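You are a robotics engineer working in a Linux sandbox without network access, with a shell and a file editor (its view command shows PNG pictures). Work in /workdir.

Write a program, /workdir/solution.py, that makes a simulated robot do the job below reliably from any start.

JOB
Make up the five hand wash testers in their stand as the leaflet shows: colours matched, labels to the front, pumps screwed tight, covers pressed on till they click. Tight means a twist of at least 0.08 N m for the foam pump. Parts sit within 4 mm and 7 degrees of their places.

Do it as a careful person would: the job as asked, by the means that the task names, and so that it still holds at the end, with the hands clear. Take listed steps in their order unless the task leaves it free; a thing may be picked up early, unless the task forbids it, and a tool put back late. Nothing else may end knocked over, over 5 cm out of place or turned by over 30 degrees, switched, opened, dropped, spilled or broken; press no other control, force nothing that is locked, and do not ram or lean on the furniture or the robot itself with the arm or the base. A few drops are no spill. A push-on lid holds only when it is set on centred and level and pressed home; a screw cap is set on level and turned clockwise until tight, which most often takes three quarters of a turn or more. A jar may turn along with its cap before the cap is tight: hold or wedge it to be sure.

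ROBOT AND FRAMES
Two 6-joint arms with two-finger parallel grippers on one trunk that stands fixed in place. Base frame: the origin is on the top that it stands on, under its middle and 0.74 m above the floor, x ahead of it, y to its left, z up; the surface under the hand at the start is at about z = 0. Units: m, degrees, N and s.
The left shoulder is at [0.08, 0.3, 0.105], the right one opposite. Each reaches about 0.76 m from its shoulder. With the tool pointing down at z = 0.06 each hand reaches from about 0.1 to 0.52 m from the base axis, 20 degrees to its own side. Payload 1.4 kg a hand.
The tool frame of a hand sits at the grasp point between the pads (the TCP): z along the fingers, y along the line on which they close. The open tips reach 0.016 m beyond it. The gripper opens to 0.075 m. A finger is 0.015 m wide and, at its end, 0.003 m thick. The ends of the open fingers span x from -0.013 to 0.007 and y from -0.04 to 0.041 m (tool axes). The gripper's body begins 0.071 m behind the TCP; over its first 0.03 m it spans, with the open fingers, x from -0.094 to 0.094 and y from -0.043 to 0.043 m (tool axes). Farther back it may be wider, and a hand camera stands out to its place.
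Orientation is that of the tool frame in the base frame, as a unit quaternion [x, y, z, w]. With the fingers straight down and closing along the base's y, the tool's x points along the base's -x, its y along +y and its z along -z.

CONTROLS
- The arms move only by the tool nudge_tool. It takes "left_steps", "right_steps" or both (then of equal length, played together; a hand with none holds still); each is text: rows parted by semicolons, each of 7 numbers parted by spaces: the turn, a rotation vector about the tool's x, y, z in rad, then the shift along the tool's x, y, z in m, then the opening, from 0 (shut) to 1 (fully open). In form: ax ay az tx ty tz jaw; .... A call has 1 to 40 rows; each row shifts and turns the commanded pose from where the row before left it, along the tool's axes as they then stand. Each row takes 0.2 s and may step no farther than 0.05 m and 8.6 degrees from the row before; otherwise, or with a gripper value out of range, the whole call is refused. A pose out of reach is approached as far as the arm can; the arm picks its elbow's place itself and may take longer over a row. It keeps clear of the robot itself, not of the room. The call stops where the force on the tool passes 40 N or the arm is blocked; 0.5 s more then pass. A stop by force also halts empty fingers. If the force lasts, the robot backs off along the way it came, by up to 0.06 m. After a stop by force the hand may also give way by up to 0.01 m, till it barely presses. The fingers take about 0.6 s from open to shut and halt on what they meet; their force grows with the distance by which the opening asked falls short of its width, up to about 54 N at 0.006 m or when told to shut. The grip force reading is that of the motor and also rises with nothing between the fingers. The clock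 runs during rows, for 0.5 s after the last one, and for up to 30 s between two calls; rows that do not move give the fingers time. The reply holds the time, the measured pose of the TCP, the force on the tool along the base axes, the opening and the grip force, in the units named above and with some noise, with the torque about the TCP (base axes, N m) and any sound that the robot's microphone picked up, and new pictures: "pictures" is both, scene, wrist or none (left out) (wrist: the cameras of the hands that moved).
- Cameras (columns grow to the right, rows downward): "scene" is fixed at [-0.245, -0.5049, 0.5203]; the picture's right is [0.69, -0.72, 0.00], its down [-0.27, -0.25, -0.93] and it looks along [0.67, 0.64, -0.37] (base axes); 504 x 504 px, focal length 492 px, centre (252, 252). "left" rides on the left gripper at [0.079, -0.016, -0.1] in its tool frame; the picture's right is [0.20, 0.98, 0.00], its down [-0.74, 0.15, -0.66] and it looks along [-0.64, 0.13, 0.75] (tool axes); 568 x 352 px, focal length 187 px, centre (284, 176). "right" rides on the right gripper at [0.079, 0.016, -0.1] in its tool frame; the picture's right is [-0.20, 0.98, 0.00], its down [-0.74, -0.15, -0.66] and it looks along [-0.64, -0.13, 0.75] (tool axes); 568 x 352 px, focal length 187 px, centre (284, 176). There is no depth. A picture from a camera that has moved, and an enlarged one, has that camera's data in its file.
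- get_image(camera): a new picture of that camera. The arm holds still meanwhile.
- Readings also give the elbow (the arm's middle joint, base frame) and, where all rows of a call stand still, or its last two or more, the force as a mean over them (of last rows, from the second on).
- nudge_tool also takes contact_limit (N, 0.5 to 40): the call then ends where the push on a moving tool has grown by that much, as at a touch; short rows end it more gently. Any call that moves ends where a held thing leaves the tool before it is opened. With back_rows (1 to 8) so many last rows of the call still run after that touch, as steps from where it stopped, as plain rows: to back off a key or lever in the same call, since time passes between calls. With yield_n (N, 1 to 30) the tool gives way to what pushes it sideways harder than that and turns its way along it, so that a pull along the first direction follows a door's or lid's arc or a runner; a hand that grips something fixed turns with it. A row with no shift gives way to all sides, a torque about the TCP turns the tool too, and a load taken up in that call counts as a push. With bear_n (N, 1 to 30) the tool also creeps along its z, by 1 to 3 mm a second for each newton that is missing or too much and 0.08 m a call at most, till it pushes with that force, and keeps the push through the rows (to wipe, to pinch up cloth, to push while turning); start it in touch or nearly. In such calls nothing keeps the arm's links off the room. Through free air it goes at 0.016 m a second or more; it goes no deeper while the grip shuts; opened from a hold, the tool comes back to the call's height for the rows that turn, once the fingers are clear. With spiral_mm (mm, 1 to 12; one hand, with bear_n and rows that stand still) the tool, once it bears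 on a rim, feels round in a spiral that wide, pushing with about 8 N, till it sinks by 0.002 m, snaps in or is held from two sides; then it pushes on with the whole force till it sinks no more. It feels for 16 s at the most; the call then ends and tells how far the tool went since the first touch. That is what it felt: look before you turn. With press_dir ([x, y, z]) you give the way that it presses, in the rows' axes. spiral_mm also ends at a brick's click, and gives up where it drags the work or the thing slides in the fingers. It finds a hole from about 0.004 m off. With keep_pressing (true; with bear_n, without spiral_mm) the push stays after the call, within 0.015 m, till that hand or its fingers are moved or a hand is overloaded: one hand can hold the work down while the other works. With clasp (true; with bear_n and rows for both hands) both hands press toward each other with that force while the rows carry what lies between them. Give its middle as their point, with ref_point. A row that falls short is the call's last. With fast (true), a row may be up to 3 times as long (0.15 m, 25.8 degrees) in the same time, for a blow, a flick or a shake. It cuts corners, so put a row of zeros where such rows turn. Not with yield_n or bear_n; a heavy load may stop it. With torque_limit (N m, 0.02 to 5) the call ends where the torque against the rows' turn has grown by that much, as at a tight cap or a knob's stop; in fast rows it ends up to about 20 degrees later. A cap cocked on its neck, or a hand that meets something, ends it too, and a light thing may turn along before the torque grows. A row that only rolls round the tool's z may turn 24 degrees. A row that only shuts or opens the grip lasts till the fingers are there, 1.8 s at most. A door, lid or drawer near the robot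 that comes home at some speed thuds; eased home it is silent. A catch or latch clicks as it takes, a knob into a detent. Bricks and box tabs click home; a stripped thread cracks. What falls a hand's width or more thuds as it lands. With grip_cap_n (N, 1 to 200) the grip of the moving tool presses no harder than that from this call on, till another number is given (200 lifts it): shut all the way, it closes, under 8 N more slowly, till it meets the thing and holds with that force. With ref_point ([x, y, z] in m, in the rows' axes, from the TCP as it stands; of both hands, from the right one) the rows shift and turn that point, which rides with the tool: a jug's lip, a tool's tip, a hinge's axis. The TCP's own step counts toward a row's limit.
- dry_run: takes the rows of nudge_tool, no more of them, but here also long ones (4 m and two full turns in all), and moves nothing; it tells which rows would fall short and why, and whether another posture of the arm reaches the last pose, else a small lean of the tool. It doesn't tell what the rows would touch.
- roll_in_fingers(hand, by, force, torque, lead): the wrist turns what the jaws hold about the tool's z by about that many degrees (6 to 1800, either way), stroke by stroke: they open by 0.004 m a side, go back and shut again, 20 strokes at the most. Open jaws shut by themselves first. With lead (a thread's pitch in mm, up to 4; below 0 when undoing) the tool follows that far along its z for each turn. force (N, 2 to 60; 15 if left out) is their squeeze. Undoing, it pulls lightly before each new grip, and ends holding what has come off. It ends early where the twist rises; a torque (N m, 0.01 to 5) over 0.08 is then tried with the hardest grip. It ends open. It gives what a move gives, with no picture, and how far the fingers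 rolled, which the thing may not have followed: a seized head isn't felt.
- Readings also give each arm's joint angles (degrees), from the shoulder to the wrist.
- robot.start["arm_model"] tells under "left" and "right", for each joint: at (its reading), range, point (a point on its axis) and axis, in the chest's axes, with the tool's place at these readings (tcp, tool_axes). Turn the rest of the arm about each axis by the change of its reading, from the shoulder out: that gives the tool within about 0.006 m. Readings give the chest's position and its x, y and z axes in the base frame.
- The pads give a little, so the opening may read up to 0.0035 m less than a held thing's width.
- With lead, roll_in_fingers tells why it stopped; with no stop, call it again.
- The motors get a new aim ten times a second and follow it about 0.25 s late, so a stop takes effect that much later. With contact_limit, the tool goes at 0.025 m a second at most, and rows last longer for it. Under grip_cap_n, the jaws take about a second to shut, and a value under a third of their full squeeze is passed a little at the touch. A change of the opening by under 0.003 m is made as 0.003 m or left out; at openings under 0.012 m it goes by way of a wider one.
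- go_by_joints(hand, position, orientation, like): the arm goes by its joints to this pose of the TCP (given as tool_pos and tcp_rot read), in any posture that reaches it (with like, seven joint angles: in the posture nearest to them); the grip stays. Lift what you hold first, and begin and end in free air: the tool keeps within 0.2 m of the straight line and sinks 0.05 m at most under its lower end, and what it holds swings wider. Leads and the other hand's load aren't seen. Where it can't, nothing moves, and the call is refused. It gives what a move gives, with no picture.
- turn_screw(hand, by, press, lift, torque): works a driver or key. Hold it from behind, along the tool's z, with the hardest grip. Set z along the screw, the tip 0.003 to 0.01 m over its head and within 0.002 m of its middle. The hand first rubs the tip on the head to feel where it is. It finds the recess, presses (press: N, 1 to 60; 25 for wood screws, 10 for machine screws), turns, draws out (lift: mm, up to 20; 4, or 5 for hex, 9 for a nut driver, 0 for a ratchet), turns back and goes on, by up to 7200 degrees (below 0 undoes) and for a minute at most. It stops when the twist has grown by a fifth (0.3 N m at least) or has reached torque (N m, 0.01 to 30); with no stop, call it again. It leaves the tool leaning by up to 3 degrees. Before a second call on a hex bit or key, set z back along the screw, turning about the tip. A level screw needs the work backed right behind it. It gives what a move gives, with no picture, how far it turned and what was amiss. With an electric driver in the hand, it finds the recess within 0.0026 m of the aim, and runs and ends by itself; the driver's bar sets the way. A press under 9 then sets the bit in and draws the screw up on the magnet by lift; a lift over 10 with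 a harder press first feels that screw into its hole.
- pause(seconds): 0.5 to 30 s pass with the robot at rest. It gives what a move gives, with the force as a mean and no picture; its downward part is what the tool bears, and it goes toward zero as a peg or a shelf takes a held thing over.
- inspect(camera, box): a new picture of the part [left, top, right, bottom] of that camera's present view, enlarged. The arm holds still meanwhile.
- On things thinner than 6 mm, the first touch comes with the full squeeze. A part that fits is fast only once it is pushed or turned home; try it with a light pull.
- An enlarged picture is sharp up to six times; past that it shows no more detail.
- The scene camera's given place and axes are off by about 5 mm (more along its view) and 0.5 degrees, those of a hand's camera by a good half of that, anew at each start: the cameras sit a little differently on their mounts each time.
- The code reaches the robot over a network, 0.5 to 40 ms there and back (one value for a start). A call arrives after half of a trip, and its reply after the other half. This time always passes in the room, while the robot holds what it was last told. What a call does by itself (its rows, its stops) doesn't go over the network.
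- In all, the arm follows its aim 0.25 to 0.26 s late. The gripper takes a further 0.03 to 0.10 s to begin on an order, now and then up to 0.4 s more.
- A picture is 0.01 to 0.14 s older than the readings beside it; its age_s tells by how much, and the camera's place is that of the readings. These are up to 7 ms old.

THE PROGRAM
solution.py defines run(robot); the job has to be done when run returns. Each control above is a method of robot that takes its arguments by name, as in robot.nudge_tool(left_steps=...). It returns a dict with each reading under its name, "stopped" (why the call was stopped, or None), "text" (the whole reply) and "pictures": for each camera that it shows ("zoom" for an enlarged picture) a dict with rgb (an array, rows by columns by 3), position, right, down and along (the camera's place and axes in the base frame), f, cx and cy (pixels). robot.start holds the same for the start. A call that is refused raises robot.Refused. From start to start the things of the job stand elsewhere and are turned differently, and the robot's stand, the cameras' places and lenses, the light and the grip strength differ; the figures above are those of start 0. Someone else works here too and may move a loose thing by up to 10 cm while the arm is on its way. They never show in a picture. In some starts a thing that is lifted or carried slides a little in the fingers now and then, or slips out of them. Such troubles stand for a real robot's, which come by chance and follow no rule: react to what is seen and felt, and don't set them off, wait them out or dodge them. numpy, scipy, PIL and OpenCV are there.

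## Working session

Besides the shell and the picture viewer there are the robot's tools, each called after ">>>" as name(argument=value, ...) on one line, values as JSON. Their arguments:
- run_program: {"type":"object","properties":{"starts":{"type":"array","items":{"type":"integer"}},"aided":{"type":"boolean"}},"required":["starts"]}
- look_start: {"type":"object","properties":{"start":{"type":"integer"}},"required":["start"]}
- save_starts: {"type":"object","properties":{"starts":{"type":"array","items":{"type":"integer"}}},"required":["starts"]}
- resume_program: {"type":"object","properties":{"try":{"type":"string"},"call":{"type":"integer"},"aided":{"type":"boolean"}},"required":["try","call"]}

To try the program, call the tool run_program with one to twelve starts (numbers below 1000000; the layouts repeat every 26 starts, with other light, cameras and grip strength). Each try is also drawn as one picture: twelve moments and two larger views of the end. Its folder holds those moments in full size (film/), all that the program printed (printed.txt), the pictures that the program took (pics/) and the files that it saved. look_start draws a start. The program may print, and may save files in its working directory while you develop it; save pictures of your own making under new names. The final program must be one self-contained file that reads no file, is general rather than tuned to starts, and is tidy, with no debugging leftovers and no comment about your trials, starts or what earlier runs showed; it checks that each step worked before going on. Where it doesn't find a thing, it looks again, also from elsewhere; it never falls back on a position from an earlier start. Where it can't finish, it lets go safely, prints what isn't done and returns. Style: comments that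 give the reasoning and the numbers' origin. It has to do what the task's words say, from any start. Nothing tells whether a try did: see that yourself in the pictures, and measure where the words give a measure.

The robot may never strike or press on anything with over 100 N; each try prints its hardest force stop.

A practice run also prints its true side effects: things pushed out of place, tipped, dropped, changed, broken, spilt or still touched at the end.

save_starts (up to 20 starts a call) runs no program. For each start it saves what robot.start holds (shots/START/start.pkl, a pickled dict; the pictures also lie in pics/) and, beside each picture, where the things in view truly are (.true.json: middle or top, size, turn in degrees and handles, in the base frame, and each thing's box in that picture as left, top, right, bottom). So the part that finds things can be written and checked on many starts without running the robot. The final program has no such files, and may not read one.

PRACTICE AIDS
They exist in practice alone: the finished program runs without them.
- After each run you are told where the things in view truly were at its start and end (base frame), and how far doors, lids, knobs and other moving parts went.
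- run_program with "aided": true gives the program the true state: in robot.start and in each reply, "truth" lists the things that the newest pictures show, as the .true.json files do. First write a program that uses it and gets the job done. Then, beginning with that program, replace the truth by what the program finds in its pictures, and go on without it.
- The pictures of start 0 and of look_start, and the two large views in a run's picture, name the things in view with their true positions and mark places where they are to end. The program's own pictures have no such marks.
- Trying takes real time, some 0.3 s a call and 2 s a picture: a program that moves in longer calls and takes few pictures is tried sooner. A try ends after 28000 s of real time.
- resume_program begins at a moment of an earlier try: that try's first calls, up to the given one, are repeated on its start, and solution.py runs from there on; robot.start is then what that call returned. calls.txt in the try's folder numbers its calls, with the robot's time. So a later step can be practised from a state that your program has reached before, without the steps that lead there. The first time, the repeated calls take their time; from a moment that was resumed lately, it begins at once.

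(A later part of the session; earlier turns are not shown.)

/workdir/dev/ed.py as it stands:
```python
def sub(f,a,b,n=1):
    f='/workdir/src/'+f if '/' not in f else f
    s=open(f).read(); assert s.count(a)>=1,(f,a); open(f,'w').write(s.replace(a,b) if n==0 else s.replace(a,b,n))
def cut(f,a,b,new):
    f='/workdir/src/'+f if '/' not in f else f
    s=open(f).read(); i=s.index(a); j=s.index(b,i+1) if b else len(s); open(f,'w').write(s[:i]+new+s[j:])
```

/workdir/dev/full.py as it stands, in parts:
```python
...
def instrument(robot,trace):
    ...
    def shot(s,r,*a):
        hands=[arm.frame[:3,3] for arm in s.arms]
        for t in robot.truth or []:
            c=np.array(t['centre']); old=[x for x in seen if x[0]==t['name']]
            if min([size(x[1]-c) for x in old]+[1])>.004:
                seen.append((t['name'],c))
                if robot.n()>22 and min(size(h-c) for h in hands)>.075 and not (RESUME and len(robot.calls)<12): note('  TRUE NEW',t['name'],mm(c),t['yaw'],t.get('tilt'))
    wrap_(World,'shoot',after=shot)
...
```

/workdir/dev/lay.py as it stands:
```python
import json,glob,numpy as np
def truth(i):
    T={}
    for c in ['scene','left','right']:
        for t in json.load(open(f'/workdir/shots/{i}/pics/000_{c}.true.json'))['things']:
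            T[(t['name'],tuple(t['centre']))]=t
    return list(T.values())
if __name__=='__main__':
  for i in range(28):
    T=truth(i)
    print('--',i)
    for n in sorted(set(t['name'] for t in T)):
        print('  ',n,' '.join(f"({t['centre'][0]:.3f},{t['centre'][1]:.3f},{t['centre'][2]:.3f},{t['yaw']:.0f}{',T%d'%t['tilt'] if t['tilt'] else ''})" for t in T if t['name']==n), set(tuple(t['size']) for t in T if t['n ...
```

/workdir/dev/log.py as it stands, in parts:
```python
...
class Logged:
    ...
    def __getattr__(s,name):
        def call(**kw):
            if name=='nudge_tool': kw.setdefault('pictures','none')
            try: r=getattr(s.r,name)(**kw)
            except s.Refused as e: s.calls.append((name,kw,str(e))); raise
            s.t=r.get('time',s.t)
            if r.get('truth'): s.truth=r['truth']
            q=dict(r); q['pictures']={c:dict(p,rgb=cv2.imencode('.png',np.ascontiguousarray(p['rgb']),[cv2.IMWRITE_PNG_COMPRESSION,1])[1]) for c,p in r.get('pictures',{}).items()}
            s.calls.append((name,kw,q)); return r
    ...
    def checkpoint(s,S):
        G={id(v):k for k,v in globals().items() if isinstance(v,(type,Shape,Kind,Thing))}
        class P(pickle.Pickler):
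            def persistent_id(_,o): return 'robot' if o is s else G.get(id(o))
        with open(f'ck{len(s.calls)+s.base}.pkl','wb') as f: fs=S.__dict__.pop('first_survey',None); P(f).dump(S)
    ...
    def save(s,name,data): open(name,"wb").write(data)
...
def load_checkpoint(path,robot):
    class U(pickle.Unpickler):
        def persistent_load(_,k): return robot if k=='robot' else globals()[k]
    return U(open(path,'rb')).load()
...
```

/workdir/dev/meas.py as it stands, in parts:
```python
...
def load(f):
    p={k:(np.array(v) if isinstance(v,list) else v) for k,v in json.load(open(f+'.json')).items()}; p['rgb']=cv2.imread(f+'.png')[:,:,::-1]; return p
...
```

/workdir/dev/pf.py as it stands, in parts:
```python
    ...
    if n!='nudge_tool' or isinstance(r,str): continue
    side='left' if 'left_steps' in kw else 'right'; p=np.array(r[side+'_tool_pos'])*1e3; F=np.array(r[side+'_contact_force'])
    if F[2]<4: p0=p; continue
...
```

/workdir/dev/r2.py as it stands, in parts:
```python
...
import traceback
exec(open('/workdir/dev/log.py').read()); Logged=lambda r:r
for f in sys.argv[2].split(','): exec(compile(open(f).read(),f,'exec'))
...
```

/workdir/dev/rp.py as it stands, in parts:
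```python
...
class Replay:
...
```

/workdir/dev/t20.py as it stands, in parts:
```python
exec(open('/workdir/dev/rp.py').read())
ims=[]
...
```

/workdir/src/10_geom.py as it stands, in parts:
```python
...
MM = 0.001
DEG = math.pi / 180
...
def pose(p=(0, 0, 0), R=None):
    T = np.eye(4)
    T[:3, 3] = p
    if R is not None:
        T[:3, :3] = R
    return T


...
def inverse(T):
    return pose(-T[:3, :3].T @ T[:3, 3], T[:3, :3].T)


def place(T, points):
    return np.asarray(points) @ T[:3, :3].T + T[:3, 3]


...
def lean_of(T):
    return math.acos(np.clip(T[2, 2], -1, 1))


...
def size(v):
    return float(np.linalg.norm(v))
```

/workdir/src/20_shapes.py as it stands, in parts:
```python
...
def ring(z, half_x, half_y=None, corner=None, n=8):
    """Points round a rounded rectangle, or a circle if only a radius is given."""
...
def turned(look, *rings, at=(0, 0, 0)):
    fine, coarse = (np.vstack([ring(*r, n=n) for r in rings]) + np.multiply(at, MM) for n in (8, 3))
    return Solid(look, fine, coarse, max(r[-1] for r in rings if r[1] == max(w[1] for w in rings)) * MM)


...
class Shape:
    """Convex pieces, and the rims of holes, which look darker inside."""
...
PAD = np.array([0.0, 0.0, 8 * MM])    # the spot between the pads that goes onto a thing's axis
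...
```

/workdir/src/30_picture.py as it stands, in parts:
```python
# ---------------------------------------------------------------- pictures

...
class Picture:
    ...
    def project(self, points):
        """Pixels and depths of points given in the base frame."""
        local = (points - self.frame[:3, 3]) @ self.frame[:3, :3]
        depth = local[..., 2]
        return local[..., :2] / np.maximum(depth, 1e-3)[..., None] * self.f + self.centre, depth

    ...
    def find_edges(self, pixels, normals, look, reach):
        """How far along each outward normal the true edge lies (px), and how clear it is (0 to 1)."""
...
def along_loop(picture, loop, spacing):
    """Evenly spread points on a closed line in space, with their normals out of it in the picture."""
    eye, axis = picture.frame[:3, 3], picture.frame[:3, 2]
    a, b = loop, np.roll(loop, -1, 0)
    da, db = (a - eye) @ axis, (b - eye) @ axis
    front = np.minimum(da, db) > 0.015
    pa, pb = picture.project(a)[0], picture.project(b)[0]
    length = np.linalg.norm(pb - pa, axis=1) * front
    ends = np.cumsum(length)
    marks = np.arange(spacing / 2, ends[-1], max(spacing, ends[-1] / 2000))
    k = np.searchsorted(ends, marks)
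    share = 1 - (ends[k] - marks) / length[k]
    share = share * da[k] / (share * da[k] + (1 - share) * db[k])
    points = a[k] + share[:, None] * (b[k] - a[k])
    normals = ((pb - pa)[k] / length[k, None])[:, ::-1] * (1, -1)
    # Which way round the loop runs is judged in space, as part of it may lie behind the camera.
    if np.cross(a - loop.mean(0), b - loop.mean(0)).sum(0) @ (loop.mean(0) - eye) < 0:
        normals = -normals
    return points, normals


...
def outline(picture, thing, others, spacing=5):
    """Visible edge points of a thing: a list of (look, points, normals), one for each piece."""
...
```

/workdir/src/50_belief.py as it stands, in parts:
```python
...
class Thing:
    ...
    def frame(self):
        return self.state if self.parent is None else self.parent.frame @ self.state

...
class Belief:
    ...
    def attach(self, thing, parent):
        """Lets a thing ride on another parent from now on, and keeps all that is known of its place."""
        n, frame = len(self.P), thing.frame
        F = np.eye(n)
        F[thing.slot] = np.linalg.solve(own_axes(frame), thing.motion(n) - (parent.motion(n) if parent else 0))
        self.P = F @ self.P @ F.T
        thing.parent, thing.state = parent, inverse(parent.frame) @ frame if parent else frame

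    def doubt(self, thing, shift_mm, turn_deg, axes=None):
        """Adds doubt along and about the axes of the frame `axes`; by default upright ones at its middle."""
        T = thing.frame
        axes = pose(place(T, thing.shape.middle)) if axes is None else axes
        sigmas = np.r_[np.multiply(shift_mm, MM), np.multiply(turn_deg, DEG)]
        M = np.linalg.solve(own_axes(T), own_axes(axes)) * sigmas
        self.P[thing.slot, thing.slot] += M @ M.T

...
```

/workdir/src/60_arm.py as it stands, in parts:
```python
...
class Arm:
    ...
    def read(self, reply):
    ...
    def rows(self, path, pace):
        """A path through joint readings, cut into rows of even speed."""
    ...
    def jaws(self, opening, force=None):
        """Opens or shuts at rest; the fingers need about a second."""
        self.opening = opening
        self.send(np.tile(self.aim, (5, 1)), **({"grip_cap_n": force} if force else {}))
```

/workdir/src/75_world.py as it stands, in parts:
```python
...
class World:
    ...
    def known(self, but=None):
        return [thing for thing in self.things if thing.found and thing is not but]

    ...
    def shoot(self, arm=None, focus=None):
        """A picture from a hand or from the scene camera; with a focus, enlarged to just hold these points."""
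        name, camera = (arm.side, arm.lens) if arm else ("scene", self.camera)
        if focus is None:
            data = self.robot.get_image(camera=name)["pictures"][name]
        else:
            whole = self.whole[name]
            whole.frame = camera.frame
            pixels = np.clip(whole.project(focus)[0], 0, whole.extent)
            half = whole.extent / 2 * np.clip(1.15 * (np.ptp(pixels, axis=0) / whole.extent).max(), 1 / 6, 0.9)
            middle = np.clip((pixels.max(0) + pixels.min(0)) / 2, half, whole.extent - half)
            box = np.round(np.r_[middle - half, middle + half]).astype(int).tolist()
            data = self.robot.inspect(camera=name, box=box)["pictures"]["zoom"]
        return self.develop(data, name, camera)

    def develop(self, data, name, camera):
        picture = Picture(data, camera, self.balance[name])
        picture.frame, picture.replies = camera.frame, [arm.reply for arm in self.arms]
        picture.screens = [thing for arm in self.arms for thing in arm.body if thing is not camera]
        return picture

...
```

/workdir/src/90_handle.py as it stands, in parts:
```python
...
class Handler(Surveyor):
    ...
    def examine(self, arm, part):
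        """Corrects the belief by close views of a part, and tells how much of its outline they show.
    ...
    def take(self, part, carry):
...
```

>>> run_program(starts=[15,1,2,4], aided=true)

```text
start 15: the program ran to its end; ended at 1045 s after 719 calls; force stops 0; side effects: none; picture: runs/025_start15/film.png
truly, at the start (base frame, m): tester stand middle [0.223, 0.166, 0.017], turned -92.0 degrees; tester bottle middle [0.311, 0.064, 0.044], turned 136.0 degrees; tester bottle middle [0.416, 0.389, 0.044], turned -28.0 degrees; tester bottle middle [0.352, 0.15, 0.044], turned -6.0 degrees; tester bottle middle [0.406, 0.295, 0.044], turned 118.0 degrees; tester bottle middle [0.172, 0.417, 0.044], turned 89.0 degrees; foam pump middle [0.406, 0.036, 0.065], turned -91.0 degrees; pump cover middle [0.335, 0.332, 0.017], turned 85.0 degrees; foam pump middle [0.383, -0.178, 0.018], turned -155.0 degrees; pump cover middle [0.335, 0.258, 0.017], turned -37.0 degrees; foam pump middle [0.407, 0.086, 0.065], turned 9.0 degrees; pump cover middle [0.317, 0.39, 0.017], turned 82.0 degrees; foam pump middle [0.405, -0.014, 0.065], turned 59.0 degrees; pump cover middle [0.347, 0.203, 0.017], turned 96.0 degrees; foam pump middle [0.404, -0.064, 0.065], turned 109.0 degrees; pump cover middle [0.361, 0.459, 0.017], turned -173.0 degrees
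truly, at the end (base frame, m): tester stand middle [0.223, 0.166, 0.017], turned -92.0 degrees; tester bottle middle [0.227, 0.318, 0.052], turned -91.0 degrees; tester bottle middle [0.225, 0.242, 0.052], turned -90.0 degrees; tester bottle middle [0.223, 0.166, 0.052], turned -90.0 degrees; tester bottle middle [0.22, 0.091, 0.052], turned -91.0 degrees; foam pump middle [0.227, 0.318, 0.075], turned 43.0 degrees; pump cover middle [0.227, 0.318, 0.116], turned 134.0 degrees; foam pump middle [0.383, -0.178, 0.018], turned -155.0 degrees; pump cover middle [0.335, 0.258, 0.017], turned -37.0 degrees; foam pump middle [0.223, 0.166, 0.075], turned -27.0 degrees; pump cover middle [0.223, 0.166, 0.116], turned 74.0 degrees; foam pump middle [0.22, 0.091, 0.075], turned 30.0 degrees; pump cover middle [0.22, 0.091, 0.116], turned -42.0 degrees; pump cover middle [0.218, 0.014, 0.116], turned -97.0 degrees; figure four tile middle [0.31, -0.235, 0.032], turned -91.0 degrees; figure nine tile middle [0.308, -0.291, 0.032], turned -91.0 degrees
no hand can bring the yellow pump to its place
the yellow pump is not in its place
no hand can bring the yellow pump to its place
Not done: yellow cover, yellow pump
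cpu 133 wall 1007

start 1: the program ran to its end; ended at 1038 s after 720 calls; force stops 0; side effects: none; picture: runs/025_start1/film.png
truly, at the start (base frame, m): tester stand middle [0.319, 0.051, 0.017], turned -91.0 degrees; tester bottle middle [0.502, 0.119, 0.044], turned -78.0 degrees; tester bottle middle [0.495, 0.298, 0.044], turned 12.0 degrees; tester bottle middle [0.241, 0.229, 0.044], turned 2.0 degrees; tester bottle middle [0.512, 0.225, 0.044], turned 94.0 degrees; tester bottle middle [0.419, -0.004, 0.044], turned 155.0 degrees; foam pump middle [0.5, -0.055, 0.065], turned -90.0 degrees; pump cover middle [0.445, 0.229, 0.017], turned 79.0 degrees; foam pump middle [0.512, -0.261, 0.022], turned -121.0 degrees; pump cover middle [0.431, 0.163, 0.017], turned 105.0 degrees; foam pump middle [0.5, -0.005, 0.065], turned 10.0 degrees; pump cover middle [0.431, 0.298, 0.017], turned 105.0 degrees; foam pump middle [0.5, -0.105, 0.065], turned 60.0 degrees; pump cover middle [0.427, 0.086, 0.017], turned -153.0 degrees; foam pump middle [0.5, -0.155, 0.065], turned 110.0 degrees; pump cover middle [0.332, 0.387, 0.017], turned -160.0 degrees
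truly, at the end (base frame, m): 
the yellow pump is not as it was
the yellow pump is not as it was
the yellow pump is not as it was
a pose is out of the right arm's reach
the right arm has no clear way
the right arm has no clear way
the right arm has no clear way
row 1 steps farther than a row can; nothing moved
row 1 steps farther than a row can; nothing moved
row 1 steps farther than a row can; nothing moved
row 1 steps farther than a row can; nothing moved
row 1 steps farther than a row can; nothing moved
row 1 steps farther than a row can; nothing moved
row 1 steps farther than a row can; nothing moved
row 1 steps farther than a row can; nothing moved
row 1 steps farther than a row can; nothing moved
row 1 steps farther than a row can; nothing moved
row 1 steps farther than a row can; nothing moved
row 1 steps farther than a row can; nothing moved
row 1 steps farther than a row can; nothing moved
row 1 steps farther than a row can; nothing moved
row 1 steps farther than a row can; nothing moved
row 1 steps farther than a row can; nothing moved
row 1 steps farther than a row can; nothing moved
row 1 steps farther than a row can; nothing moved
row 1 steps farther than a row can; nothing moved
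row 1 steps farther than a row can; nothing moved
row 1 steps farther than a row can; nothing moved
row 1 steps farther than a row can; nothing moved
row 1 steps farther than a row can; nothing moved
row 1 steps farther than a row can; nothing moved
Not done: pink cover, yellow cover, green cover, blue cover, orange cover, yellow pump
cpu 151 wall 1042

start 2: the program ran to its end; ended at 1306 s after 957 calls; force stops 0; side effects: none; picture: runs/025_start2/film.png
truly, at the start (base frame, m): tester stand middle [0.239, 0.097, 0.017], turned -93.0 degrees; tester bottle middle [0.531, 0.359, 0.044], turned 148.0 degrees; tester bottle middle [0.422, 0.091, 0.044], turned -129.0 degrees; tester bottle middle [0.48, -0.197, 0.044], turned -22.0 degrees; tester bottle middle [0.442, 0.365, 0.044], turned -85.0 degrees; tester bottle middle [0.424, 0.165, 0.044], turned 29.0 degrees; foam pump middle [0.4, -0.055, 0.065], turned -90.0 degrees; pump cover middle [0.332, 0.232, 0.017], turned 116.0 degrees; foam pump middle [0.406, -0.272, 0.022], turned -173.0 degrees; pump cover middle [0.359, 0.152, 0.017], turned 87.0 degrees; foam pump middle [0.4, -0.005, 0.065], turned 10.0 degrees; pump cover middle [0.403, 0.228, 0.017], turned 91.0 degrees; foam pump middle [0.4, -0.105, 0.065], turned 60.0 degrees; pump cover middle [0.318, 0.063, 0.017], turned 90.0 degrees; foam pump middle [0.4, -0.155, 0.065], turned 110.0 degrees; pump cover middle [0.338, 0.329, 0.017], turned 107.0 degrees
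truly, at the end (base frame, m): tester stand middle [0.239, 0.097, 0.017], turned -93.0 degrees; tester bottle middle [0.247, 0.248, 0.052], turned -92.0 degrees; tester bottle middle [0.243, 0.173, 0.052], turned -91.0 degrees; tester bottle middle [0.239, 0.097, 0.052], turned -92.0 degrees; tester bottle middle [0.235, 0.02, 0.052], turned -93.0 degrees; tester bottle middle [0.231, -0.056, 0.052], turned -93.0 degrees; foam pump middle [0.247, 0.248, 0.075], turned -61.0 degrees; pump cover middle [0.247, 0.248, 0.116], turned 143.0 degrees; foam pump middle [0.406, -0.272, 0.022], turned -173.0 degrees; pump cover middle [0.359, 0.152, 0.017], turned 87.0 degrees; foam pump middle [0.239, 0.097, 0.075], turned -165.0 degrees; pump cover middle [0.239, 0.097, 0.116], turned 108.0 degrees; foam pump middle [0.235, 0.02, 0.075], turned 58.0 degrees; pump cover middle [0.235, 0.02, 0.116], turned -35.0 degrees; foam pump middle [0.231, -0.056, 0.075], turned 133.0 degrees; pump cover middle [0.231, -0.056, 0.116], turned 62.0 degrees
no hand can bring the yellow pump to its place
the yellow pump is not in its place
the yellow pump is not in its place
the yellow pump is not in its place
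the yellow pump is not in its place
no hand can bring the yellow pump to its place
Not done: yellow cover, yellow pump
cpu 169 wall 1304

start 4: the program ran to its end; ended at 1566 s after 1134 calls; force stops 0; side effects: none; picture: runs/025_start4/film.png
truly, at the start (base frame, m): tester stand middle [0.249, 0.087, 0.017], turned -97.0 degrees; tester bottle middle [0.263, -0.159, 0.044], turned -173.0 degrees; tester bottle middle [0.2, 0.365, 0.044], turned 74.0 degrees; tester bottle middle [0.363, 0.034, 0.044], turned -50.0 degrees; tester bottle middle [0.438, 0.257, 0.044], turned 76.0 degrees; tester bottle middle [0.465, 0.165, 0.044], turned 156.0 degrees; foam pump middle [0.453, -0.02, 0.065], turned -90.0 degrees; pump cover middle [0.362, 0.231, 0.017], turned -143.0 degrees; foam pump middle [0.473, -0.208, 0.022], turned 53.0 degrees; pump cover middle [0.437, 0.099, 0.017], turned 88.0 degrees; foam pump middle [0.453, 0.03, 0.065], turned 10.0 degrees; pump cover middle [0.384, 0.341, 0.017], turned 101.0 degrees; foam pump middle [0.453, -0.07, 0.065], turned 60.0 degrees; pump cover middle [0.397, 0.154, 0.017], turned 102.0 degrees; foam pump middle [0.453, -0.12, 0.065], turned 110.0 degrees; pump cover middle [0.499, 0.383, 0.017], turned 52.0 degrees
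truly, at the end (base frame, m): tester stand middle [0.249, 0.087, 0.017], turned -97.0 degrees; tester bottle middle [0.267, 0.238, 0.052], turned -95.0 degrees; tester bottle middle [0.257, 0.162, 0.052], turned -95.0 degrees; tester bottle middle [0.248, 0.086, 0.052], turned -97.0 degrees; tester bottle middle [0.24, 0.012, 0.052], turned -96.0 degrees; tester bottle middle [0.231, -0.065, 0.052], turned -97.0 degrees; foam pump middle [0.267, 0.238, 0.075], turned -107.0 degrees; pump cover middle [0.267, 0.238, 0.116], turned -119.0 degrees; foam pump middle [0.19, -0.252, 0.022], turned 147.0 degrees; pump cover middle [0.437, 0.099, 0.017], turned 88.0 degrees; foam pump middle [0.248, 0.086, 0.075], turned -125.0 degrees; pump cover middle [0.248, 0.086, 0.116], turned 77.0 degrees; foam pump middle [0.24, 0.012, 0.075], turned 86.0 degrees; pump cover middle [0.24, 0.012, 0.116], turned -179.0 degrees; foam pump middle [0.231, -0.065, 0.075], turned 116.0 degrees; pump cover middle [0.231, -0.065, 0.116], turned -15.0 degrees
the green bottle is not as it was
the right arm has no clear way
the right arm has no clear way
the right arm has no clear way
the right arm has no clear way
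the right arm has no clear way
the right arm has no clear way
no hand can bring the yellow pump to its place
the yellow pump is not in its place
the yellow pump is not as it was
the yellow pump is not as it was
the yellow pump is not as it was
Not done: yellow cover, yellow pump
cpu 256 wall 1588
```

```bash
cd /workdir && for s in 15 1 2 4; do echo == $s; grep -n -i "yellow pump\|!!\|LOOKED\|MOVED\|TRUE NEW\|FLIP\|CAUGHT\|slid\|stopover" runs/025_start$s/trace.txt | grep -v "row 1 steps" | cut -c1-215 | awk 'NR<=17'; done
```

```text
== 15
42:  275s c210   TRUE NEW foam pump [221.0, 90.0, 81.0] 27.0 0
60:  415s c284   TRUE NEW foam pump [218.0, 15.0, 81.0] 122.0 0
90:  679s c422     slid 1.9 0.2 -2.1 / -0.1 0.3 0.7 share 0.73 true-est [-1.4, 0.2, 0.9] z0.142 yaw-91.0 tilt0
96:  703s c450   TRUE NEW foam pump [226.0, 319.0, 81.0] 42.0 0
109:  806s c499 !! advance no hand can bring the yellow pump to its place
110:  806s c502   TRUE NEW figure nine tile [308.0, -291.0, 32.0] -91.0 0
111:  806s c502   TRUE NEW figure seven tile [307.0, -347.0, 32.0] -91.0 0
112:  806s c502   TRUE NEW figure four tile [310.0, -235.0, 32.0] -91.0 0
113:  806s c502   TRUE NEW figure five tile [306.0, -403.0, 32.0] -91.0 0
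114:  806s c502 LOOKED ROUND from 499 ['yellow pump'] [] [('yellow pump', True, [227.7, 246.4, 33.2], 5, 'true-est [1.5, 75.2, -8.8] z0.075 yaw43.0 tilt0')]
115:  806s c502 SCREW yellow pump
117:  819s c511 !! measure the yellow pump is not in its place
118:  827s c519 LOOKED ROUND from 514 ['yellow pump'] [] [('yellow pump', True, [418.3, -215.3, 21.4], 94, 'true-est [0.2, 1.1, 0.2] z0.018 yaw-155.0 tilt93')]
119:  827s c519 !! advance no hand can bring the yellow pump to its place
120:  827s c522 LOOKED ROUND from 519 ['yellow pump'] [] [('yellow pump', True, [417.8, -215.8, 20.9], 94, 'true-est [0.4, 1.4, 0.3] z0.018 yaw-155.0 tilt93')]
122:  835s c524   TRUE NEW tester leaflet [572.0, 168.0, 133.0] -91.0 0
123:  835s c524   TRUE NEW pump holder [405.0, -15.0, 36.0] -1.0 0
== 1
12:  130s c78   gate 14.0 CAUGHT n 1 2.0 0.2 26.4 / -0.3 -0.8 0.4 true-est [1.4, -1.3, -0.9] z0.077 yaw-90.0 tilt2
28:  202s c147     slid 2.3 0.4 -2.2 / 1.1 -2.8 0.5 share 0.57 true-est [2.0, 2.2, -2.0] z0.093 yaw-90.0 tilt0
34:  221s c163   TRUE NEW tester leaflet [658.0, 61.0, 133.0] -89.0 0
36:  230s c172   to ('stopover', [206.0, 280.0, 0.0], 0) tilt 9
37:  235s c175   TRUE NEW figure four tile [410.0, -328.0, 32.0] -90.0 0
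38:  241s c180   TRUE NEW tester bottle [207.0, 279.0, 44.0] 30.0 0
42:  259s c192   TRUE NEW pump holder [500.0, -105.0, 36.0] 0.0 0
53:  307s c240   TRUE NEW foam pump [317.0, -100.0, 81.0] 137.0 0
56:  311s c245   TRUE NEW figure nine tile [456.0, -356.0, 32.0] -90.0 0
68:  423s c300     slid -2.1 -0.5 1.8 / -0.4 -0.0 -0.2 share 0.76 true-est [1.5, 0.4, 0.1] z0.14 yaw60.0 tilt0
74:  444s c325   TRUE NEW foam pump [318.0, -25.0, 81.0] 88.0 0
88:  582s c396     slid -4.0 1.3 3.2 / -1.6 1.1 -1.3 share 0.61 true-est [0.2, -0.2, 0.0] z0.147 yaw9.0 tilt1
111:  741s c496   TRUE NEW foam pump [320.0, 203.0, 81.0] -104.0 0
123:  843s c542 TAKE yellow pump right cost 43.9 tilt 41 lean 121 facing 0.0 [548.7, -238.1, 52.4] true-est [1.2, -1.2, -4.5] z0.022 yaw-121.0 tilt106
124:  853s c547   MOVED yellow pump True 8.4 2.6 -14.0 / -5.8 10.7 -0.2 [44. 17.] true-est [-1.6, -3.2, -0.1] z0.022 yaw-121.0 tilt106
125:  853s c547 !! take the yellow pump is not as it was
126:  857s c549 TAKE yellow pump right cost 50.6 tilt 48 lean 108 facing 0.0 [555.7, -234.3, 38.0] true-est [-1.6, -3.2, -0.1] z0.022 yaw-121.0 tilt106
== 2
4:   92s c37     slid 2.2 -0.2 -3.4 / -0.7 -2.1 0.5 share 0.61 true-est [-3.3, -1.7, -4.3] z0.088 yaw-95.0 tilt1
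8:  105s c56   gate 0.0 CAUGHT n 1 -0.8 1.7 6.0 / 0.0 0.2 0.1 true-est [-3.4, -2.5, -4.6] z0.053 yaw-94.0 tilt3
12:  117s c75   gate 0.0 CAUGHT n 1 -0.8 1.6 5.2 / 0.1 0.1 -0.1 true-est [-4.0, -2.3, -5.0] z0.052 yaw-94.0 tilt3
16:  130s c94   gate 0.0 CAUGHT n 1 -0.8 1.6 5.3 / 0.1 0.1 -0.0 true-est [-4.3, -1.9, -4.0] z0.053 yaw-93.0 tilt3
17:  132s c97   to ('stopover', [423.4, 167.1, -0.1], 0) tilt 8
26:  185s c139   TRUE NEW pump holder [400.0, -105.0, 36.0] 0.0 0
27:  187s c141   TRUE NEW name card [402.0, -370.0, 21.0] -90.0 0
30:  204s c157     slid 1.9 0.5 -2.6 / -0.1 -1.2 -0.7 share 0.59 true-est [0.7, -1.2, -3.2] z0.082 yaw-92.0 tilt0
36:  235s c183   TRUE NEW tester leaflet [574.0, 66.0, 133.0] -90.0 0
39:  241s c188     slid 2.8 -0.4 -3.6 / -0.6 -1.8 -0.9 share 0.59 true-est [-3.4, -3.0, -3.8] z0.088 yaw-93.0 tilt2
43:  255s c210   gate 0.0 CAUGHT n 1 -1.0 1.7 5.2 / 0.2 0.2 0.1 true-est [-4.5, -2.0, -4.6] z0.053 yaw-94.0 tilt3
50:  278s c235   TRUE NEW figure four tile [310.0, -328.0, 32.0] -90.0 0
58:  330s c287     slid -2.3 0.2 1.6 / 1.1 -0.5 1.2 share 0.71 true-est [-0.5, -0.9, 1.2] z0.059 yaw148.0 tilt0
60:  330s c287   to ('stopover', [122.0, 112.0, 0.0], 0) tilt 20
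61:  343s c295   TRUE NEW tester bottle [121.0, 113.0, 44.0] -177.0 0
93:  576s c444   TRUE NEW foam pump [235.0, 20.0, 81.0] 59.0 0
111:  727s c530   TRUE NEW foam pump [231.0, -55.0, 81.0] 133.0 0
== 4
1:   97s c36 LOOKED ROUND from 22 ['yellow pump'] [] [('yellow pump', True, [430.3, -225.1, 55.2], 122, 'true-est [0.5, 8.6, -6.3] z0.022 yaw53.0 tilt106')]
3:  111s c41 !! take the green bottle is not as it was
4:  175s c75 LOOKED ROUND from 43 [] [('green', 0.0)] []
29:  314s c211     slid 1.5 -0.7 -2.7 / 0.3 -1.9 -0.1 share 0.41 true-est [-0.3, -2.0, -4.9] z0.08 yaw-97.0 tilt1
32:  328s c232   gate 0.0 CAUGHT n 1 -0.8 -0.1 5.5 / -0.0 0.0 0.1 true-est [-0.5, -1.4, -4.1] z0.053 yaw-96.0 tilt3
36:  339s c248   gate 0.0 CAUGHT n 1 -0.7 -0.2 5.1 / -0.1 0.1 0.1 true-est [-0.4, -1.6, -3.7] z0.053 yaw-96.0 tilt3
44:  368s c278   to ('stopover', [128.0, 64.0, 0.0], 0) tilt 9
45:  379s c286   TRUE NEW tester bottle [129.0, 64.0, 44.0] 91.0 0
47:  397s c298     slid 0.3 0.6 -2.4 / -0.3 -0.4 1.3 share 0.63 true-est [-1.3, 1.2, -1.0] z0.059 yaw90.0 tilt0
50:  397s c298 !! advance the right arm has no clear way
51:  401s c302   to ('stopover', [130.5, 63.3, 0.0], 0) tilt 0
53:  420s c321     slid 1.7 -0.3 -2.1 / -0.0 -0.4 2.1 share 0.62 true-est [-1.3, 1.0, -1.3] z0.059 yaw91.0 tilt0
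56:  420s c321 !! advance the right arm has no clear way
57:  424s c325   to ('stopover', [131.1, 63.8, 0.1], 0) tilt 0
61:  442s c343 !! advance the right arm has no clear way
62:  446s c347   to ('stopover', [131.6, 64.8, 0.1], 0) tilt 0
64:  467s c367     slid 0.9 0.3 -2.4 / -0.2 -0.2 -0.3 share 0.69 true-est [-1.0, 0.6, -1.1] z0.06 yaw92.0 tilt0
```

```bash
cd /workdir && sed -i "s/if robot.n()>22 and min/if t['name'] in list(NM.values())+['tester stand','pump holder'] and (t['name']!='foam pump' or abs(c[2]-.081)>.003) and old and robot.n()>22 and min/" dev/full.py; sed -n 1,8p runs/025_start2/trace.txt | cut -c1-170; ls runs/025_start2/ck*.pkl | head -0; ls runs/025_start2 | grep ck | sed 's/ck//;s/.pkl//' | sort -n | tr '\n' ' '; CK=22 WANT="36 37 55 56" python3 dev/r2.py runs/025_start2 dev/full.py "show(cols=2,w=480)" | tail -3
```

```text
   42s c22 TAKE orange bottle left cost 0.1 tilt 10 lean 0 facing 14.6 [423.4, 167.1, -0.1] true-est [0.6, -2.0, 0.8] z0.044 yaw29.0 tilt0
   86s c33   held 31.7 share 0.53 0.6 -0.1 0.7 / -0.2 0.5 -1.9 true-est [-1.0, -1.3, 0.4] z0.058 yaw31.0 tilt0
   86s c33   to home tilt 10
   92s c37     slid 2.2 -0.2 -3.4 / -0.7 -2.1 0.5 share 0.61 true-est [-3.3, -1.7, -4.3] z0.088 yaw-95.0 tilt1
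   92s c37   to home tilt 8
  101s c50   gate 31.0 OK n 3 -0.5 -0.3 32.1 / -0.4 0.1 -0.1 true-est [-4.7, -2.7, -3.8] z0.08 yaw-94.0 tilt2
  103s c53   gate 14.0 OK n 1 -0.4 1.7 14.3 / 0.1 0.3 -0.1 true-est [-4.0, -3.0, -4.9] z0.061 yaw-94.0 tilt3
  105s c56   gate 0.0 CAUGHT n 1 -0.8 1.7 6.0 / 0.0 0.2 0.1 true-est [-3.4, -2.5, -4.6] z0.053 yaw-94.0 tilt3
22 106 136 173 233 274 295 330 362 414 445 492 531 578 615 658 661 676 692 708 729 737 779 797 834 847 875 891 943 cpu 6 wall 6
end of log
```

View /workdir/dev/m.png

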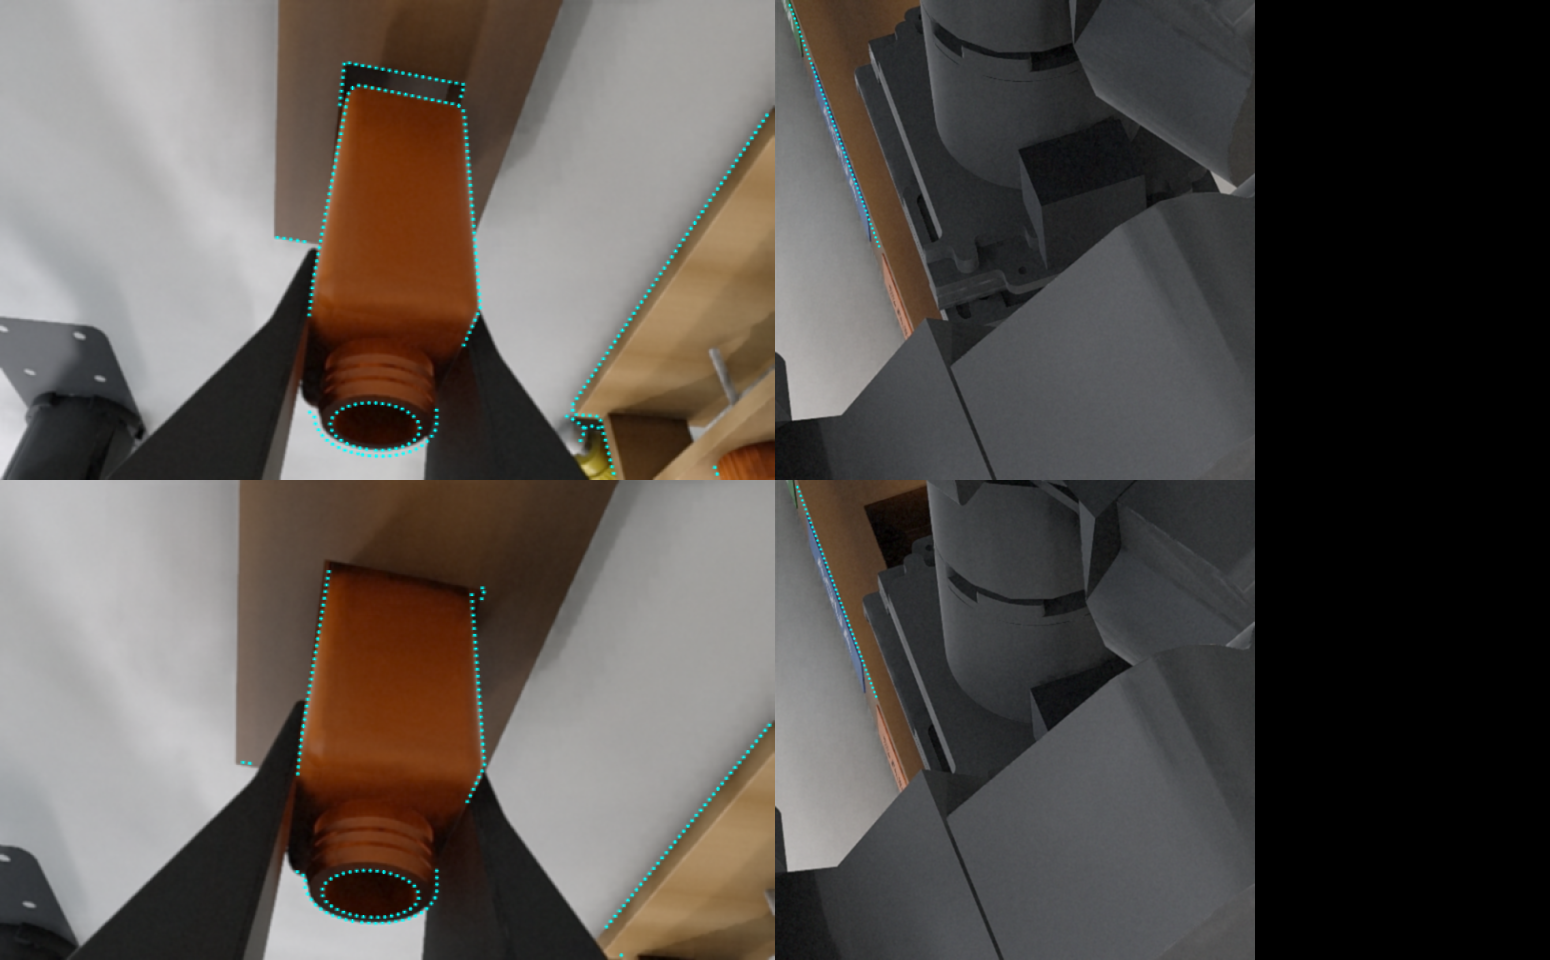

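```bash
cd /workdir && python3 - <<'E'
import sys; sys.path.insert(0,'/workdir/dev')
from ed import *
cut('30_picture.py','''    a, b = loop, np.roll(loop, -1, 0)''','''    ends = np.cumsum(length)''','''    # Only what lies 20 mm or more before the camera counts.
    a, b = loop, np.roll(loop, -1, 0)
    da, db = (a - eye) @ axis, (b - eye) @ axis
    front = np.maximum(da, db) > 0.02
    cut = a + (b - a) * ((0.02 - da) / np.where(da == db, 1, db - da))[:, None]
    a, b = np.where(da[:, None] < 0.02, cut, a), np.where(db[:, None] < 0.02, cut, b)
    (pa, da), (pb, db) = picture.project(a), picture.project(b)
    length = np.linalg.norm(pb - pa, axis=1) * front
''')
sub('30_picture.py','''    if np.cross(a - loop.mean(0), b - loop.mean(0)).sum(0) @ (loop.mean(0) - eye) < 0:''','''    if np.cross(loop - eye, np.roll(loop, -1, 0) - eye).sum(0) @ (loop.mean(0) - eye) < 0:''')
sub('30_picture.py','ends[-1] / 2000','ends[-1] / 4000')
E
python3 - <<'E'
import sys; sys.path.insert(0,'/workdir/dev')
from lay import truth
print({t['name']:t['size'] for t in truth(0) if 'pump' in t['name'] or 'tester' in t['name']})
E
cat > dev/t21.py <<'E'
# residual statistics: python3 dev/t21.py RUN ck [ck...]; replays each step from its checkpoint
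exec(open('/workdir/dev/rp.py').read()); exec(open('/workdir/dev/log.py').read())
R=Replay(sys.argv[1]); cks=sorted(int(f.split('ck')[-1][:-4]) for f in glob.glob(sys.argv[1]+'/ck*.pkl')); rows=[]
for ck,nxt in zip(cks,cks[1:]+[len(R.calls)]):
    J=load_checkpoint(f'{sys.argv[1]}/ck{ck}.pkl',R); W=J.world; R.k=ck
    # pictures just before the checkpoint: the belief is settled for them
    for k in (ck-1,ck):
        n,kw,r=R.calls[k-1]
        if n!='inspect': continue
        d=dict(r['pictures']['zoom']); d['rgb']=cv2.imdecode(d['rgb'],1); cam=W.camera if kw['camera']=='scene' else [a.lens for a in W.arms if a.side==kw['camera']][0]
        p=W.develop(d,kw['camera'],cam)
        for t in W.known():
            for look,X,nrm in outline(p,t,W.known()+p.screens,3):
                px,dep=p.project(X); o,c=p.find_edges(px,nrm,look,int(max(3,2*MM*p.f/dep.mean()))); L=place(inverse(t.frame),X)/MM
                for i in np.flatnonzero(c>.5): rows.append((kw['camera']=='scene',['bottle','pump','cover','stand','rack'].index(t.name.split()[-1]),look in('dark','white'),*L[i],*nrm[i],o[i]*dep[i]/p.f/MM,dep[i]/p.f/MM))
np.save(f'dev/res_{sys.argv[1].split("start")[1]}.npy',np.array(rows,float))
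E
(python3 dev/t21.py runs/025_start15; python3 dev/t21.py runs/025_start1) & python3 dev/t21.py runs/025_start2; python3 dev/t21.py runs/025_start4; wait
cat > dev/t22.py <<'E'
import numpy as np,glob
Z={0:[-1,1.5,69,74.5,90],1:[57,58.7,72.2,73.5,80.5,83,100,103],2:[-1,.3,33.3,35],3:[-1,1,33,35]}
for kind in range(4):
  for scene in (1,0):
    for a,b in zip(Z[kind],Z[kind][1:]):
      s=''
      for f in sorted(glob.glob('dev/res_*.npy')):
        A=np.load(f); A=A[(A[:,0]==scene)&(A[:,1]==kind)&(A[:,5]>=a)&(A[:,5]<b)&((A[:,2]==0)|(kind==1))]
        m=[np.median(A[k,8]) if k.sum()>30 else np.nan for k in (A[:,6]<-.6,A[:,6]>.6,A[:,7]<-.8,A[:,7]>.8)]
        s+=' | %5.2f %5.2f %5.2f'%((m[0]+m[1])/2,m[2],m[3])
      print(['bottle','pump','cover','stand'][kind],'scene' if scene else 'hand ',a,s.replace('  nan','    .'))
E
python3 dev/t22.py
```

```text
{'tester stand': [0.39, 0.07, 0.034], 'tester bottle': [0.046, 0.032, 0.087], 'foam pump': [0.033, 0.033, 0.102], 'pump cover': [0.032, 0.031, 0.034]}
bottle scene -1  |     .     .     . |     .     .     . |     .     .     . |     .     .     .
bottle scene 1.5  |  0.27     .     . |  0.14     .     . | -0.00     .     . |  0.38     .     .
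bottle scene 69  | -0.01  0.07     . | -0.01  0.05     . |  0.04  0.22     . |  0.10 -0.32     .
bottle scene 74.5  |     .  0.04     . |  0.09  0.01     . |     .  0.19     . |     .     .     .
bottle hand  -1  |     .     .     . |     .     .     . |     .     .     . |     .     .     .
bottle hand  1.5  |  0.12     .     . |  0.07     .     . |  0.14     .     . |  0.06     .     .
bottle hand  69  |  0.34     .  0.07 |  0.15     .  0.02 |  0.11     . -0.02 |  0.16  0.12  0.04
bottle hand  74.5  |     .     .  0.03 |     .     .  0.04 |  0.02     .  0.07 |     .     .  0.03
pump scene 57  |     .     .     . |     .     .     . |     .     .     . |     .     .     .
pump scene 58.7  |     .     .     . |     .     .     . |     .     .     . |     .     .     .
pump scene 72.2  |     .     .     . | -0.09     .     . |     .     .     . |     .     .     .
pump scene 73.5  |     .     .     . |     .     .     . |     .     .     . |     .     .     .
pump scene 80.5  |     .     .     . |     .     .     . |     .     .     . |     .     .     .
pump scene 83  |  0.07     . -0.08 |  0.06     . -0.05 |  0.02     . -0.07 |  0.09     .  0.04
pump scene 100  |     .  0.00     . |     . -0.08     . | -0.01  0.02     . |  0.06 -0.04     .
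pump hand  57  |     .     .     . |     .     .     . |     .     .     . |     .     .     .
pump hand  58.7  |  0.06     .     . |  0.01     .     . |  0.03     .     . | -0.02     .     .
pump hand  72.2  |     .     .     . | -0.05     .     . | -0.01     .     . | -0.24     .     .
pump hand  73.5  |     .     .     . |     .     .     . |     .     .     . |     .     .     .
pump hand  80.5  |     .     .     . |     .     .     . |     .     .     . |     .     .     .
pump hand  83  | -0.00 -0.05     . |  0.01 -0.03     . |  0.00 -0.01     . |  0.00 -0.06     .
pump hand  100  |     .     . -0.04 |     .     . -0.02 |     .     . -0.06 |     .     . -0.04
cover scene -1  |  0.07     .  0.08 |  0.07     .  0.04 |  0.01     .  0.02 |     .     .  0.04
cover scene 0.3  |  0.20     .     . | -0.02     .     . |  0.08     .     . |     .     .     .
cover scene 33.3  |     .  0.00     . |  0.04  0.02     . |  0.04  0.01     . |     . -0.01     .
cover hand  -1  |     . -0.07     . |     .  0.04     . | -0.10 -0.03     . |  0.04 -0.00     .
cover hand  0.3  | -0.20     .     . | -0.06     .     . | -0.10     .     . | -0.03     .     .
cover hand  33.3  |     .     . -0.08 |  0.06     .  0.04 |  0.05     .  0.01 |  0.03     . -0.01
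stand scene -1  |     .     .     . |     .     .     . |     .     .     . | -0.10     .     .
stand scene 1  |     .     .     . |     .     .     . |     .     .     . |     .     .     .
stand scene 33  |     .  0.01     . |     .  0.05     . |     .  0.06     . |  0.00     .     .
stand hand  -1  |     .     .     . |     .     .     . |     .     .     . |     .     .     .
stand hand  1  |     .     .     . |     .     .     . |     .     .     . |     .     .     .
stand hand  33  |  0.02     .     . |  0.01     . -0.01 | -0.06     . -0.03 |  0.02     .  0.02
```

```bash
cd /workdir && cat dev/t15.py; for s in 15 1 2 4; do echo == $s; grep -h "gate 31\|measure.*bottle" runs/025_start$s/trace.txt | sed 's/.*\(gate\|measure [a-z]* bottle [-0-9.]*\).*true-est \[.*, \(.*\)\].*/\1 dz \2/' | tr '\n' ';'; echo; done
```

```text
# replays each take from its checkpoint; prints the in-hand estimate
exec(open('/workdir/dev/rp.py').read()); exec(open('/workdir/dev/log.py').read())
NM={'bottle':'tester bottle','pump':'foam pump','cover':'pump cover'}
def err(R,part):
    T=[t for t in R.truth if t['name']==NM[part.kind.name]]; c=place(part.frame,part.shape.middle); t=min(T,key=lambda t:size(np.array(t['centre'])-c)); return t['centre']-c
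_wf=World.fit
def wf(s,p,*a):
    r=_wf(s,p,*a)
    for arm in s.arms:
        if arm.held: LOG.append(round(share_met(r[arm.held]),2))
    return r
World.fit=wf
for d in sys.argv[1:]:
    R=Replay(d)
    for k in sorted(int(f.split('ck')[-1][:-4]) for f in glob.glob(d+'/ck*.pkl')):
        J=load_checkpoint(f'{d}/ck{k}.pkl',R); R.k=k; W=J.world; LOG=[]
        parts=[p for p in W.bottles if not J.done(p)] or [p for p in W.pumps if not J.done(p)]
        if any(p.placed for p in parts): continue
        c,p=min(((J.planner.carry(p),p) for p in parts if p.found),key=lambda x:x[0].cost+x[1].turns)
        try: J.take(p,c)
        except (Trouble,End) as e: print(k,e); continue
        print(k,p.name,mmdeg(gap(inverse(c.grasp)@pose(p.kind.grip),p.state@pose(p.kind.grip))),'| err',mm(err(R,p)),LOG)
== 15
gate dz -1.1;measure green bottle 1.4 dz -0.7;gate dz -1.5;measure pink bottle 1.1 dz -0.8;gate dz -1.1;measure yellow bottle 1.0 dz -0.5;gate dz -1.0;measure blue bottle 2.4 dz -1.3;gate dz -1.6;measure orange bottle 2.9 dz -1.9;
== 1
gate dz 0.4;measure green bottle 1.0 dz -0.4;gate dz -0.8;gate dz -1.6;measure yellow bottle 1.0 dz -0.5;gate dz -1.1;measure pink bottle 0.9 dz -0.8;gate dz -1.5;measure orange bottle 1.3 dz -0.4;gate dz -0.4;measure blue bottle 0.4 dz 0.3;
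== 2
gate dz -3.8;gate dz -3.8;gate dz -4.3;gate dz -2.0;measure yellow bottle 0.9 dz -0.8;gate dz -3.1;measure green bottle 0.2 dz -0.1;gate dz -5.2;gate dz -4.1;measure orange bottle 0.6 dz -1.1;gate dz -1.2;measure blue bottle 0.6 dz -0.8;gate dz -0.5;measure pink bottle 0.9 dz -0.4;
== 4
gate dz -4.3;measure blue bottle 2.8 dz -2.1;gate dz -0.5;measure pink bottle 1.0 dz -0.8;gate dz -1.1;measure yellow bottle 1.3 dz -0.9;gate dz -4.6;gate dz -3.8;gate dz -4.1;measure green bottle 0.7 dz -0.3;gate dz -1.3;measure orange bottle 2.0 dz -1.6;
```

```bash
cd /workdir && cat > dev/follow.py <<'E'
# open-loop replay of a take..release from its checkpoint. follow(run, filter) -> per examine errors
exec(open('/workdir/dev/rp.py').read()); exec(open('/workdir/dev/log.py').read())
import re
NM={'bottle':'tester bottle','pump':'foam pump','cover':'pump cover'}
def follow(d,word,most=9,R=None):
    R=R or Replay(d); out=[]
    for ck,name,side in re.findall(r'c(\d+) TAKE (\w+ \w+) (\w+)',open(d+'/trace.txt').read()):
        if word not in name or not os.path.exists(f'{d}/ck{ck}.pkl'): continue
        J=load_checkpoint(f'{d}/ck{ck}.pkl',R); W=J.world; R.k=int(ck); part=[p for p in W.parts if p.name==name][0]; A={a.side:a for a in W.arms}; arm=A[side]; E=[]
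        for p in W.parts: p.shape=p.kind.shape=globals()[p.kind.name.upper()]
        while len(E)<most and R.k<len(R.calls):
            n,kw,r=R.calls[R.k]
            if n=='get_image':
                if kw['camera']!=side: break
                J.look(arm)
            elif n=='inspect':
                s=J.examine(arm,part); c=place(part.frame,part.shape.middle); T=[t for t in R.truth if t['name']==NM[part.kind.name]]
                t=min(T,key=lambda t:size(np.array(t['centre'])-c)); E.append((*(t['centre']-c)/MM,s,lean_of(part.frame)/DEG-t['tilt']))
            else:
                R.k+=1
                if isinstance(r,str): continue
                a=A[kw.get('hand') or ('left' if 'left_steps' in kw else 'right')]; a.read(r)
                if a is arm and 'grip_cap_n' in kw:
                    W.belief.attach(part,arm); arm.held=part; W.belief.doubt(part,(0.7,1.5,0.3),(1,1,3),arm.frame@pose(PAD))
                elif arm.held and n=='nudge_tool' and a is arm and float(kw[side+'_steps'].split()[-1])>0: break
        if E: out.append((ck,name,arm.width,np.array(E)))
    return out
def report(out):
    for ck,name,w,E in out: print(ck,name,'dz',' '.join(f'{v:.1f}' for v in E[:,2]),'share %.2f tilt %.1f'%(E[:,3].mean(),E[-1,4]))
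E
cat > dev/t23.py <<'E'
exec(open('/workdir/dev/follow.py').read())
for d in sys.argv[1:]:
  R=Replay(d)
  for bx,by,bc in ((22.4,15.3,3.4),(22.65,15.55,3.4),(22.9,15.8,3.8)):
    BOTTLE=Shape([turned("own",(0,bx-2.1,by-2.1,bc-1),(2,bx,by,bc),(70.5,bx,by,bc),(72.7,bx-2,by-2,bc-1),(74,11.5)),turned("own",(72,11.5),(85.5,11.5),(86.5,10.8))],[ring(86.5,8.4)])
    out=follow(d,'bottle',3,R); print(d[-7:],bx,by,bc,' '.join(f'{E[-1,2]:.1f}' for *_,E in out),'share %.3f'%np.mean([E[:,3].mean() for *_,E in out]),flush=True)
E
python3 dev/t23.py runs/025_start2 runs/025_start15 & python3 dev/t23.py runs/025_start4 runs/025_start1; wait
```

```text
_start2 22.4 15.3 3.4 -3.2 -2.1 -2.6 -1.0 -1.5 -3.2 -0.7 share 0.682
_start4 22.4 15.3 3.4 -0.6 -1.3 -0.8 -6.2 -2.3 -1.6 -2.5 -2.2 -2.6 -1.9 -1.4 -2.0 share 0.651
_start2 22.65 15.55 3.4 -0.9 -2.0 -1.0 -0.8 -1.6 -3.6 -0.8 share 0.719
_start2 22.9 15.8 3.8 -0.5 -2.2 -1.4 -1.2 -1.7 -3.7 -0.9 share 0.737
_start4 22.65 15.55 3.4 -0.5 -1.5 -1.3 -3.2 -2.0 -1.4 -2.2 -2.1 -2.1 -1.5 -1.3 -1.6 share 0.680
start15 22.4 15.3 3.4 -1.1 -1.6 -1.1 0.2 -1.4 share 0.730
start15 22.65 15.55 3.4 -0.8 -1.6 -1.0 0.4 -1.4 share 0.752
start15 22.9 15.8 3.8 -0.6 -1.7 -1.0 0.3 -1.0 share 0.742
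_start4 22.9 15.8 3.8 -0.3 -1.7 -1.3 -3.2 -2.1 -1.2 -1.9 -1.9 -1.7 -1.2 -1.0 -1.1 share 0.670
_start1 22.4 15.3 3.4 -0.3 -0.8 -1.1 -0.1 -2.0 -0.1 share 0.664
_start1 22.65 15.55 3.4 -0.1 -0.7 -1.5 0.0 -2.2 -0.1 share 0.679
_start1 22.9 15.8 3.8 -0.2 -0.4 -2.0 0.1 -2.1 -0.3 share 0.685
```

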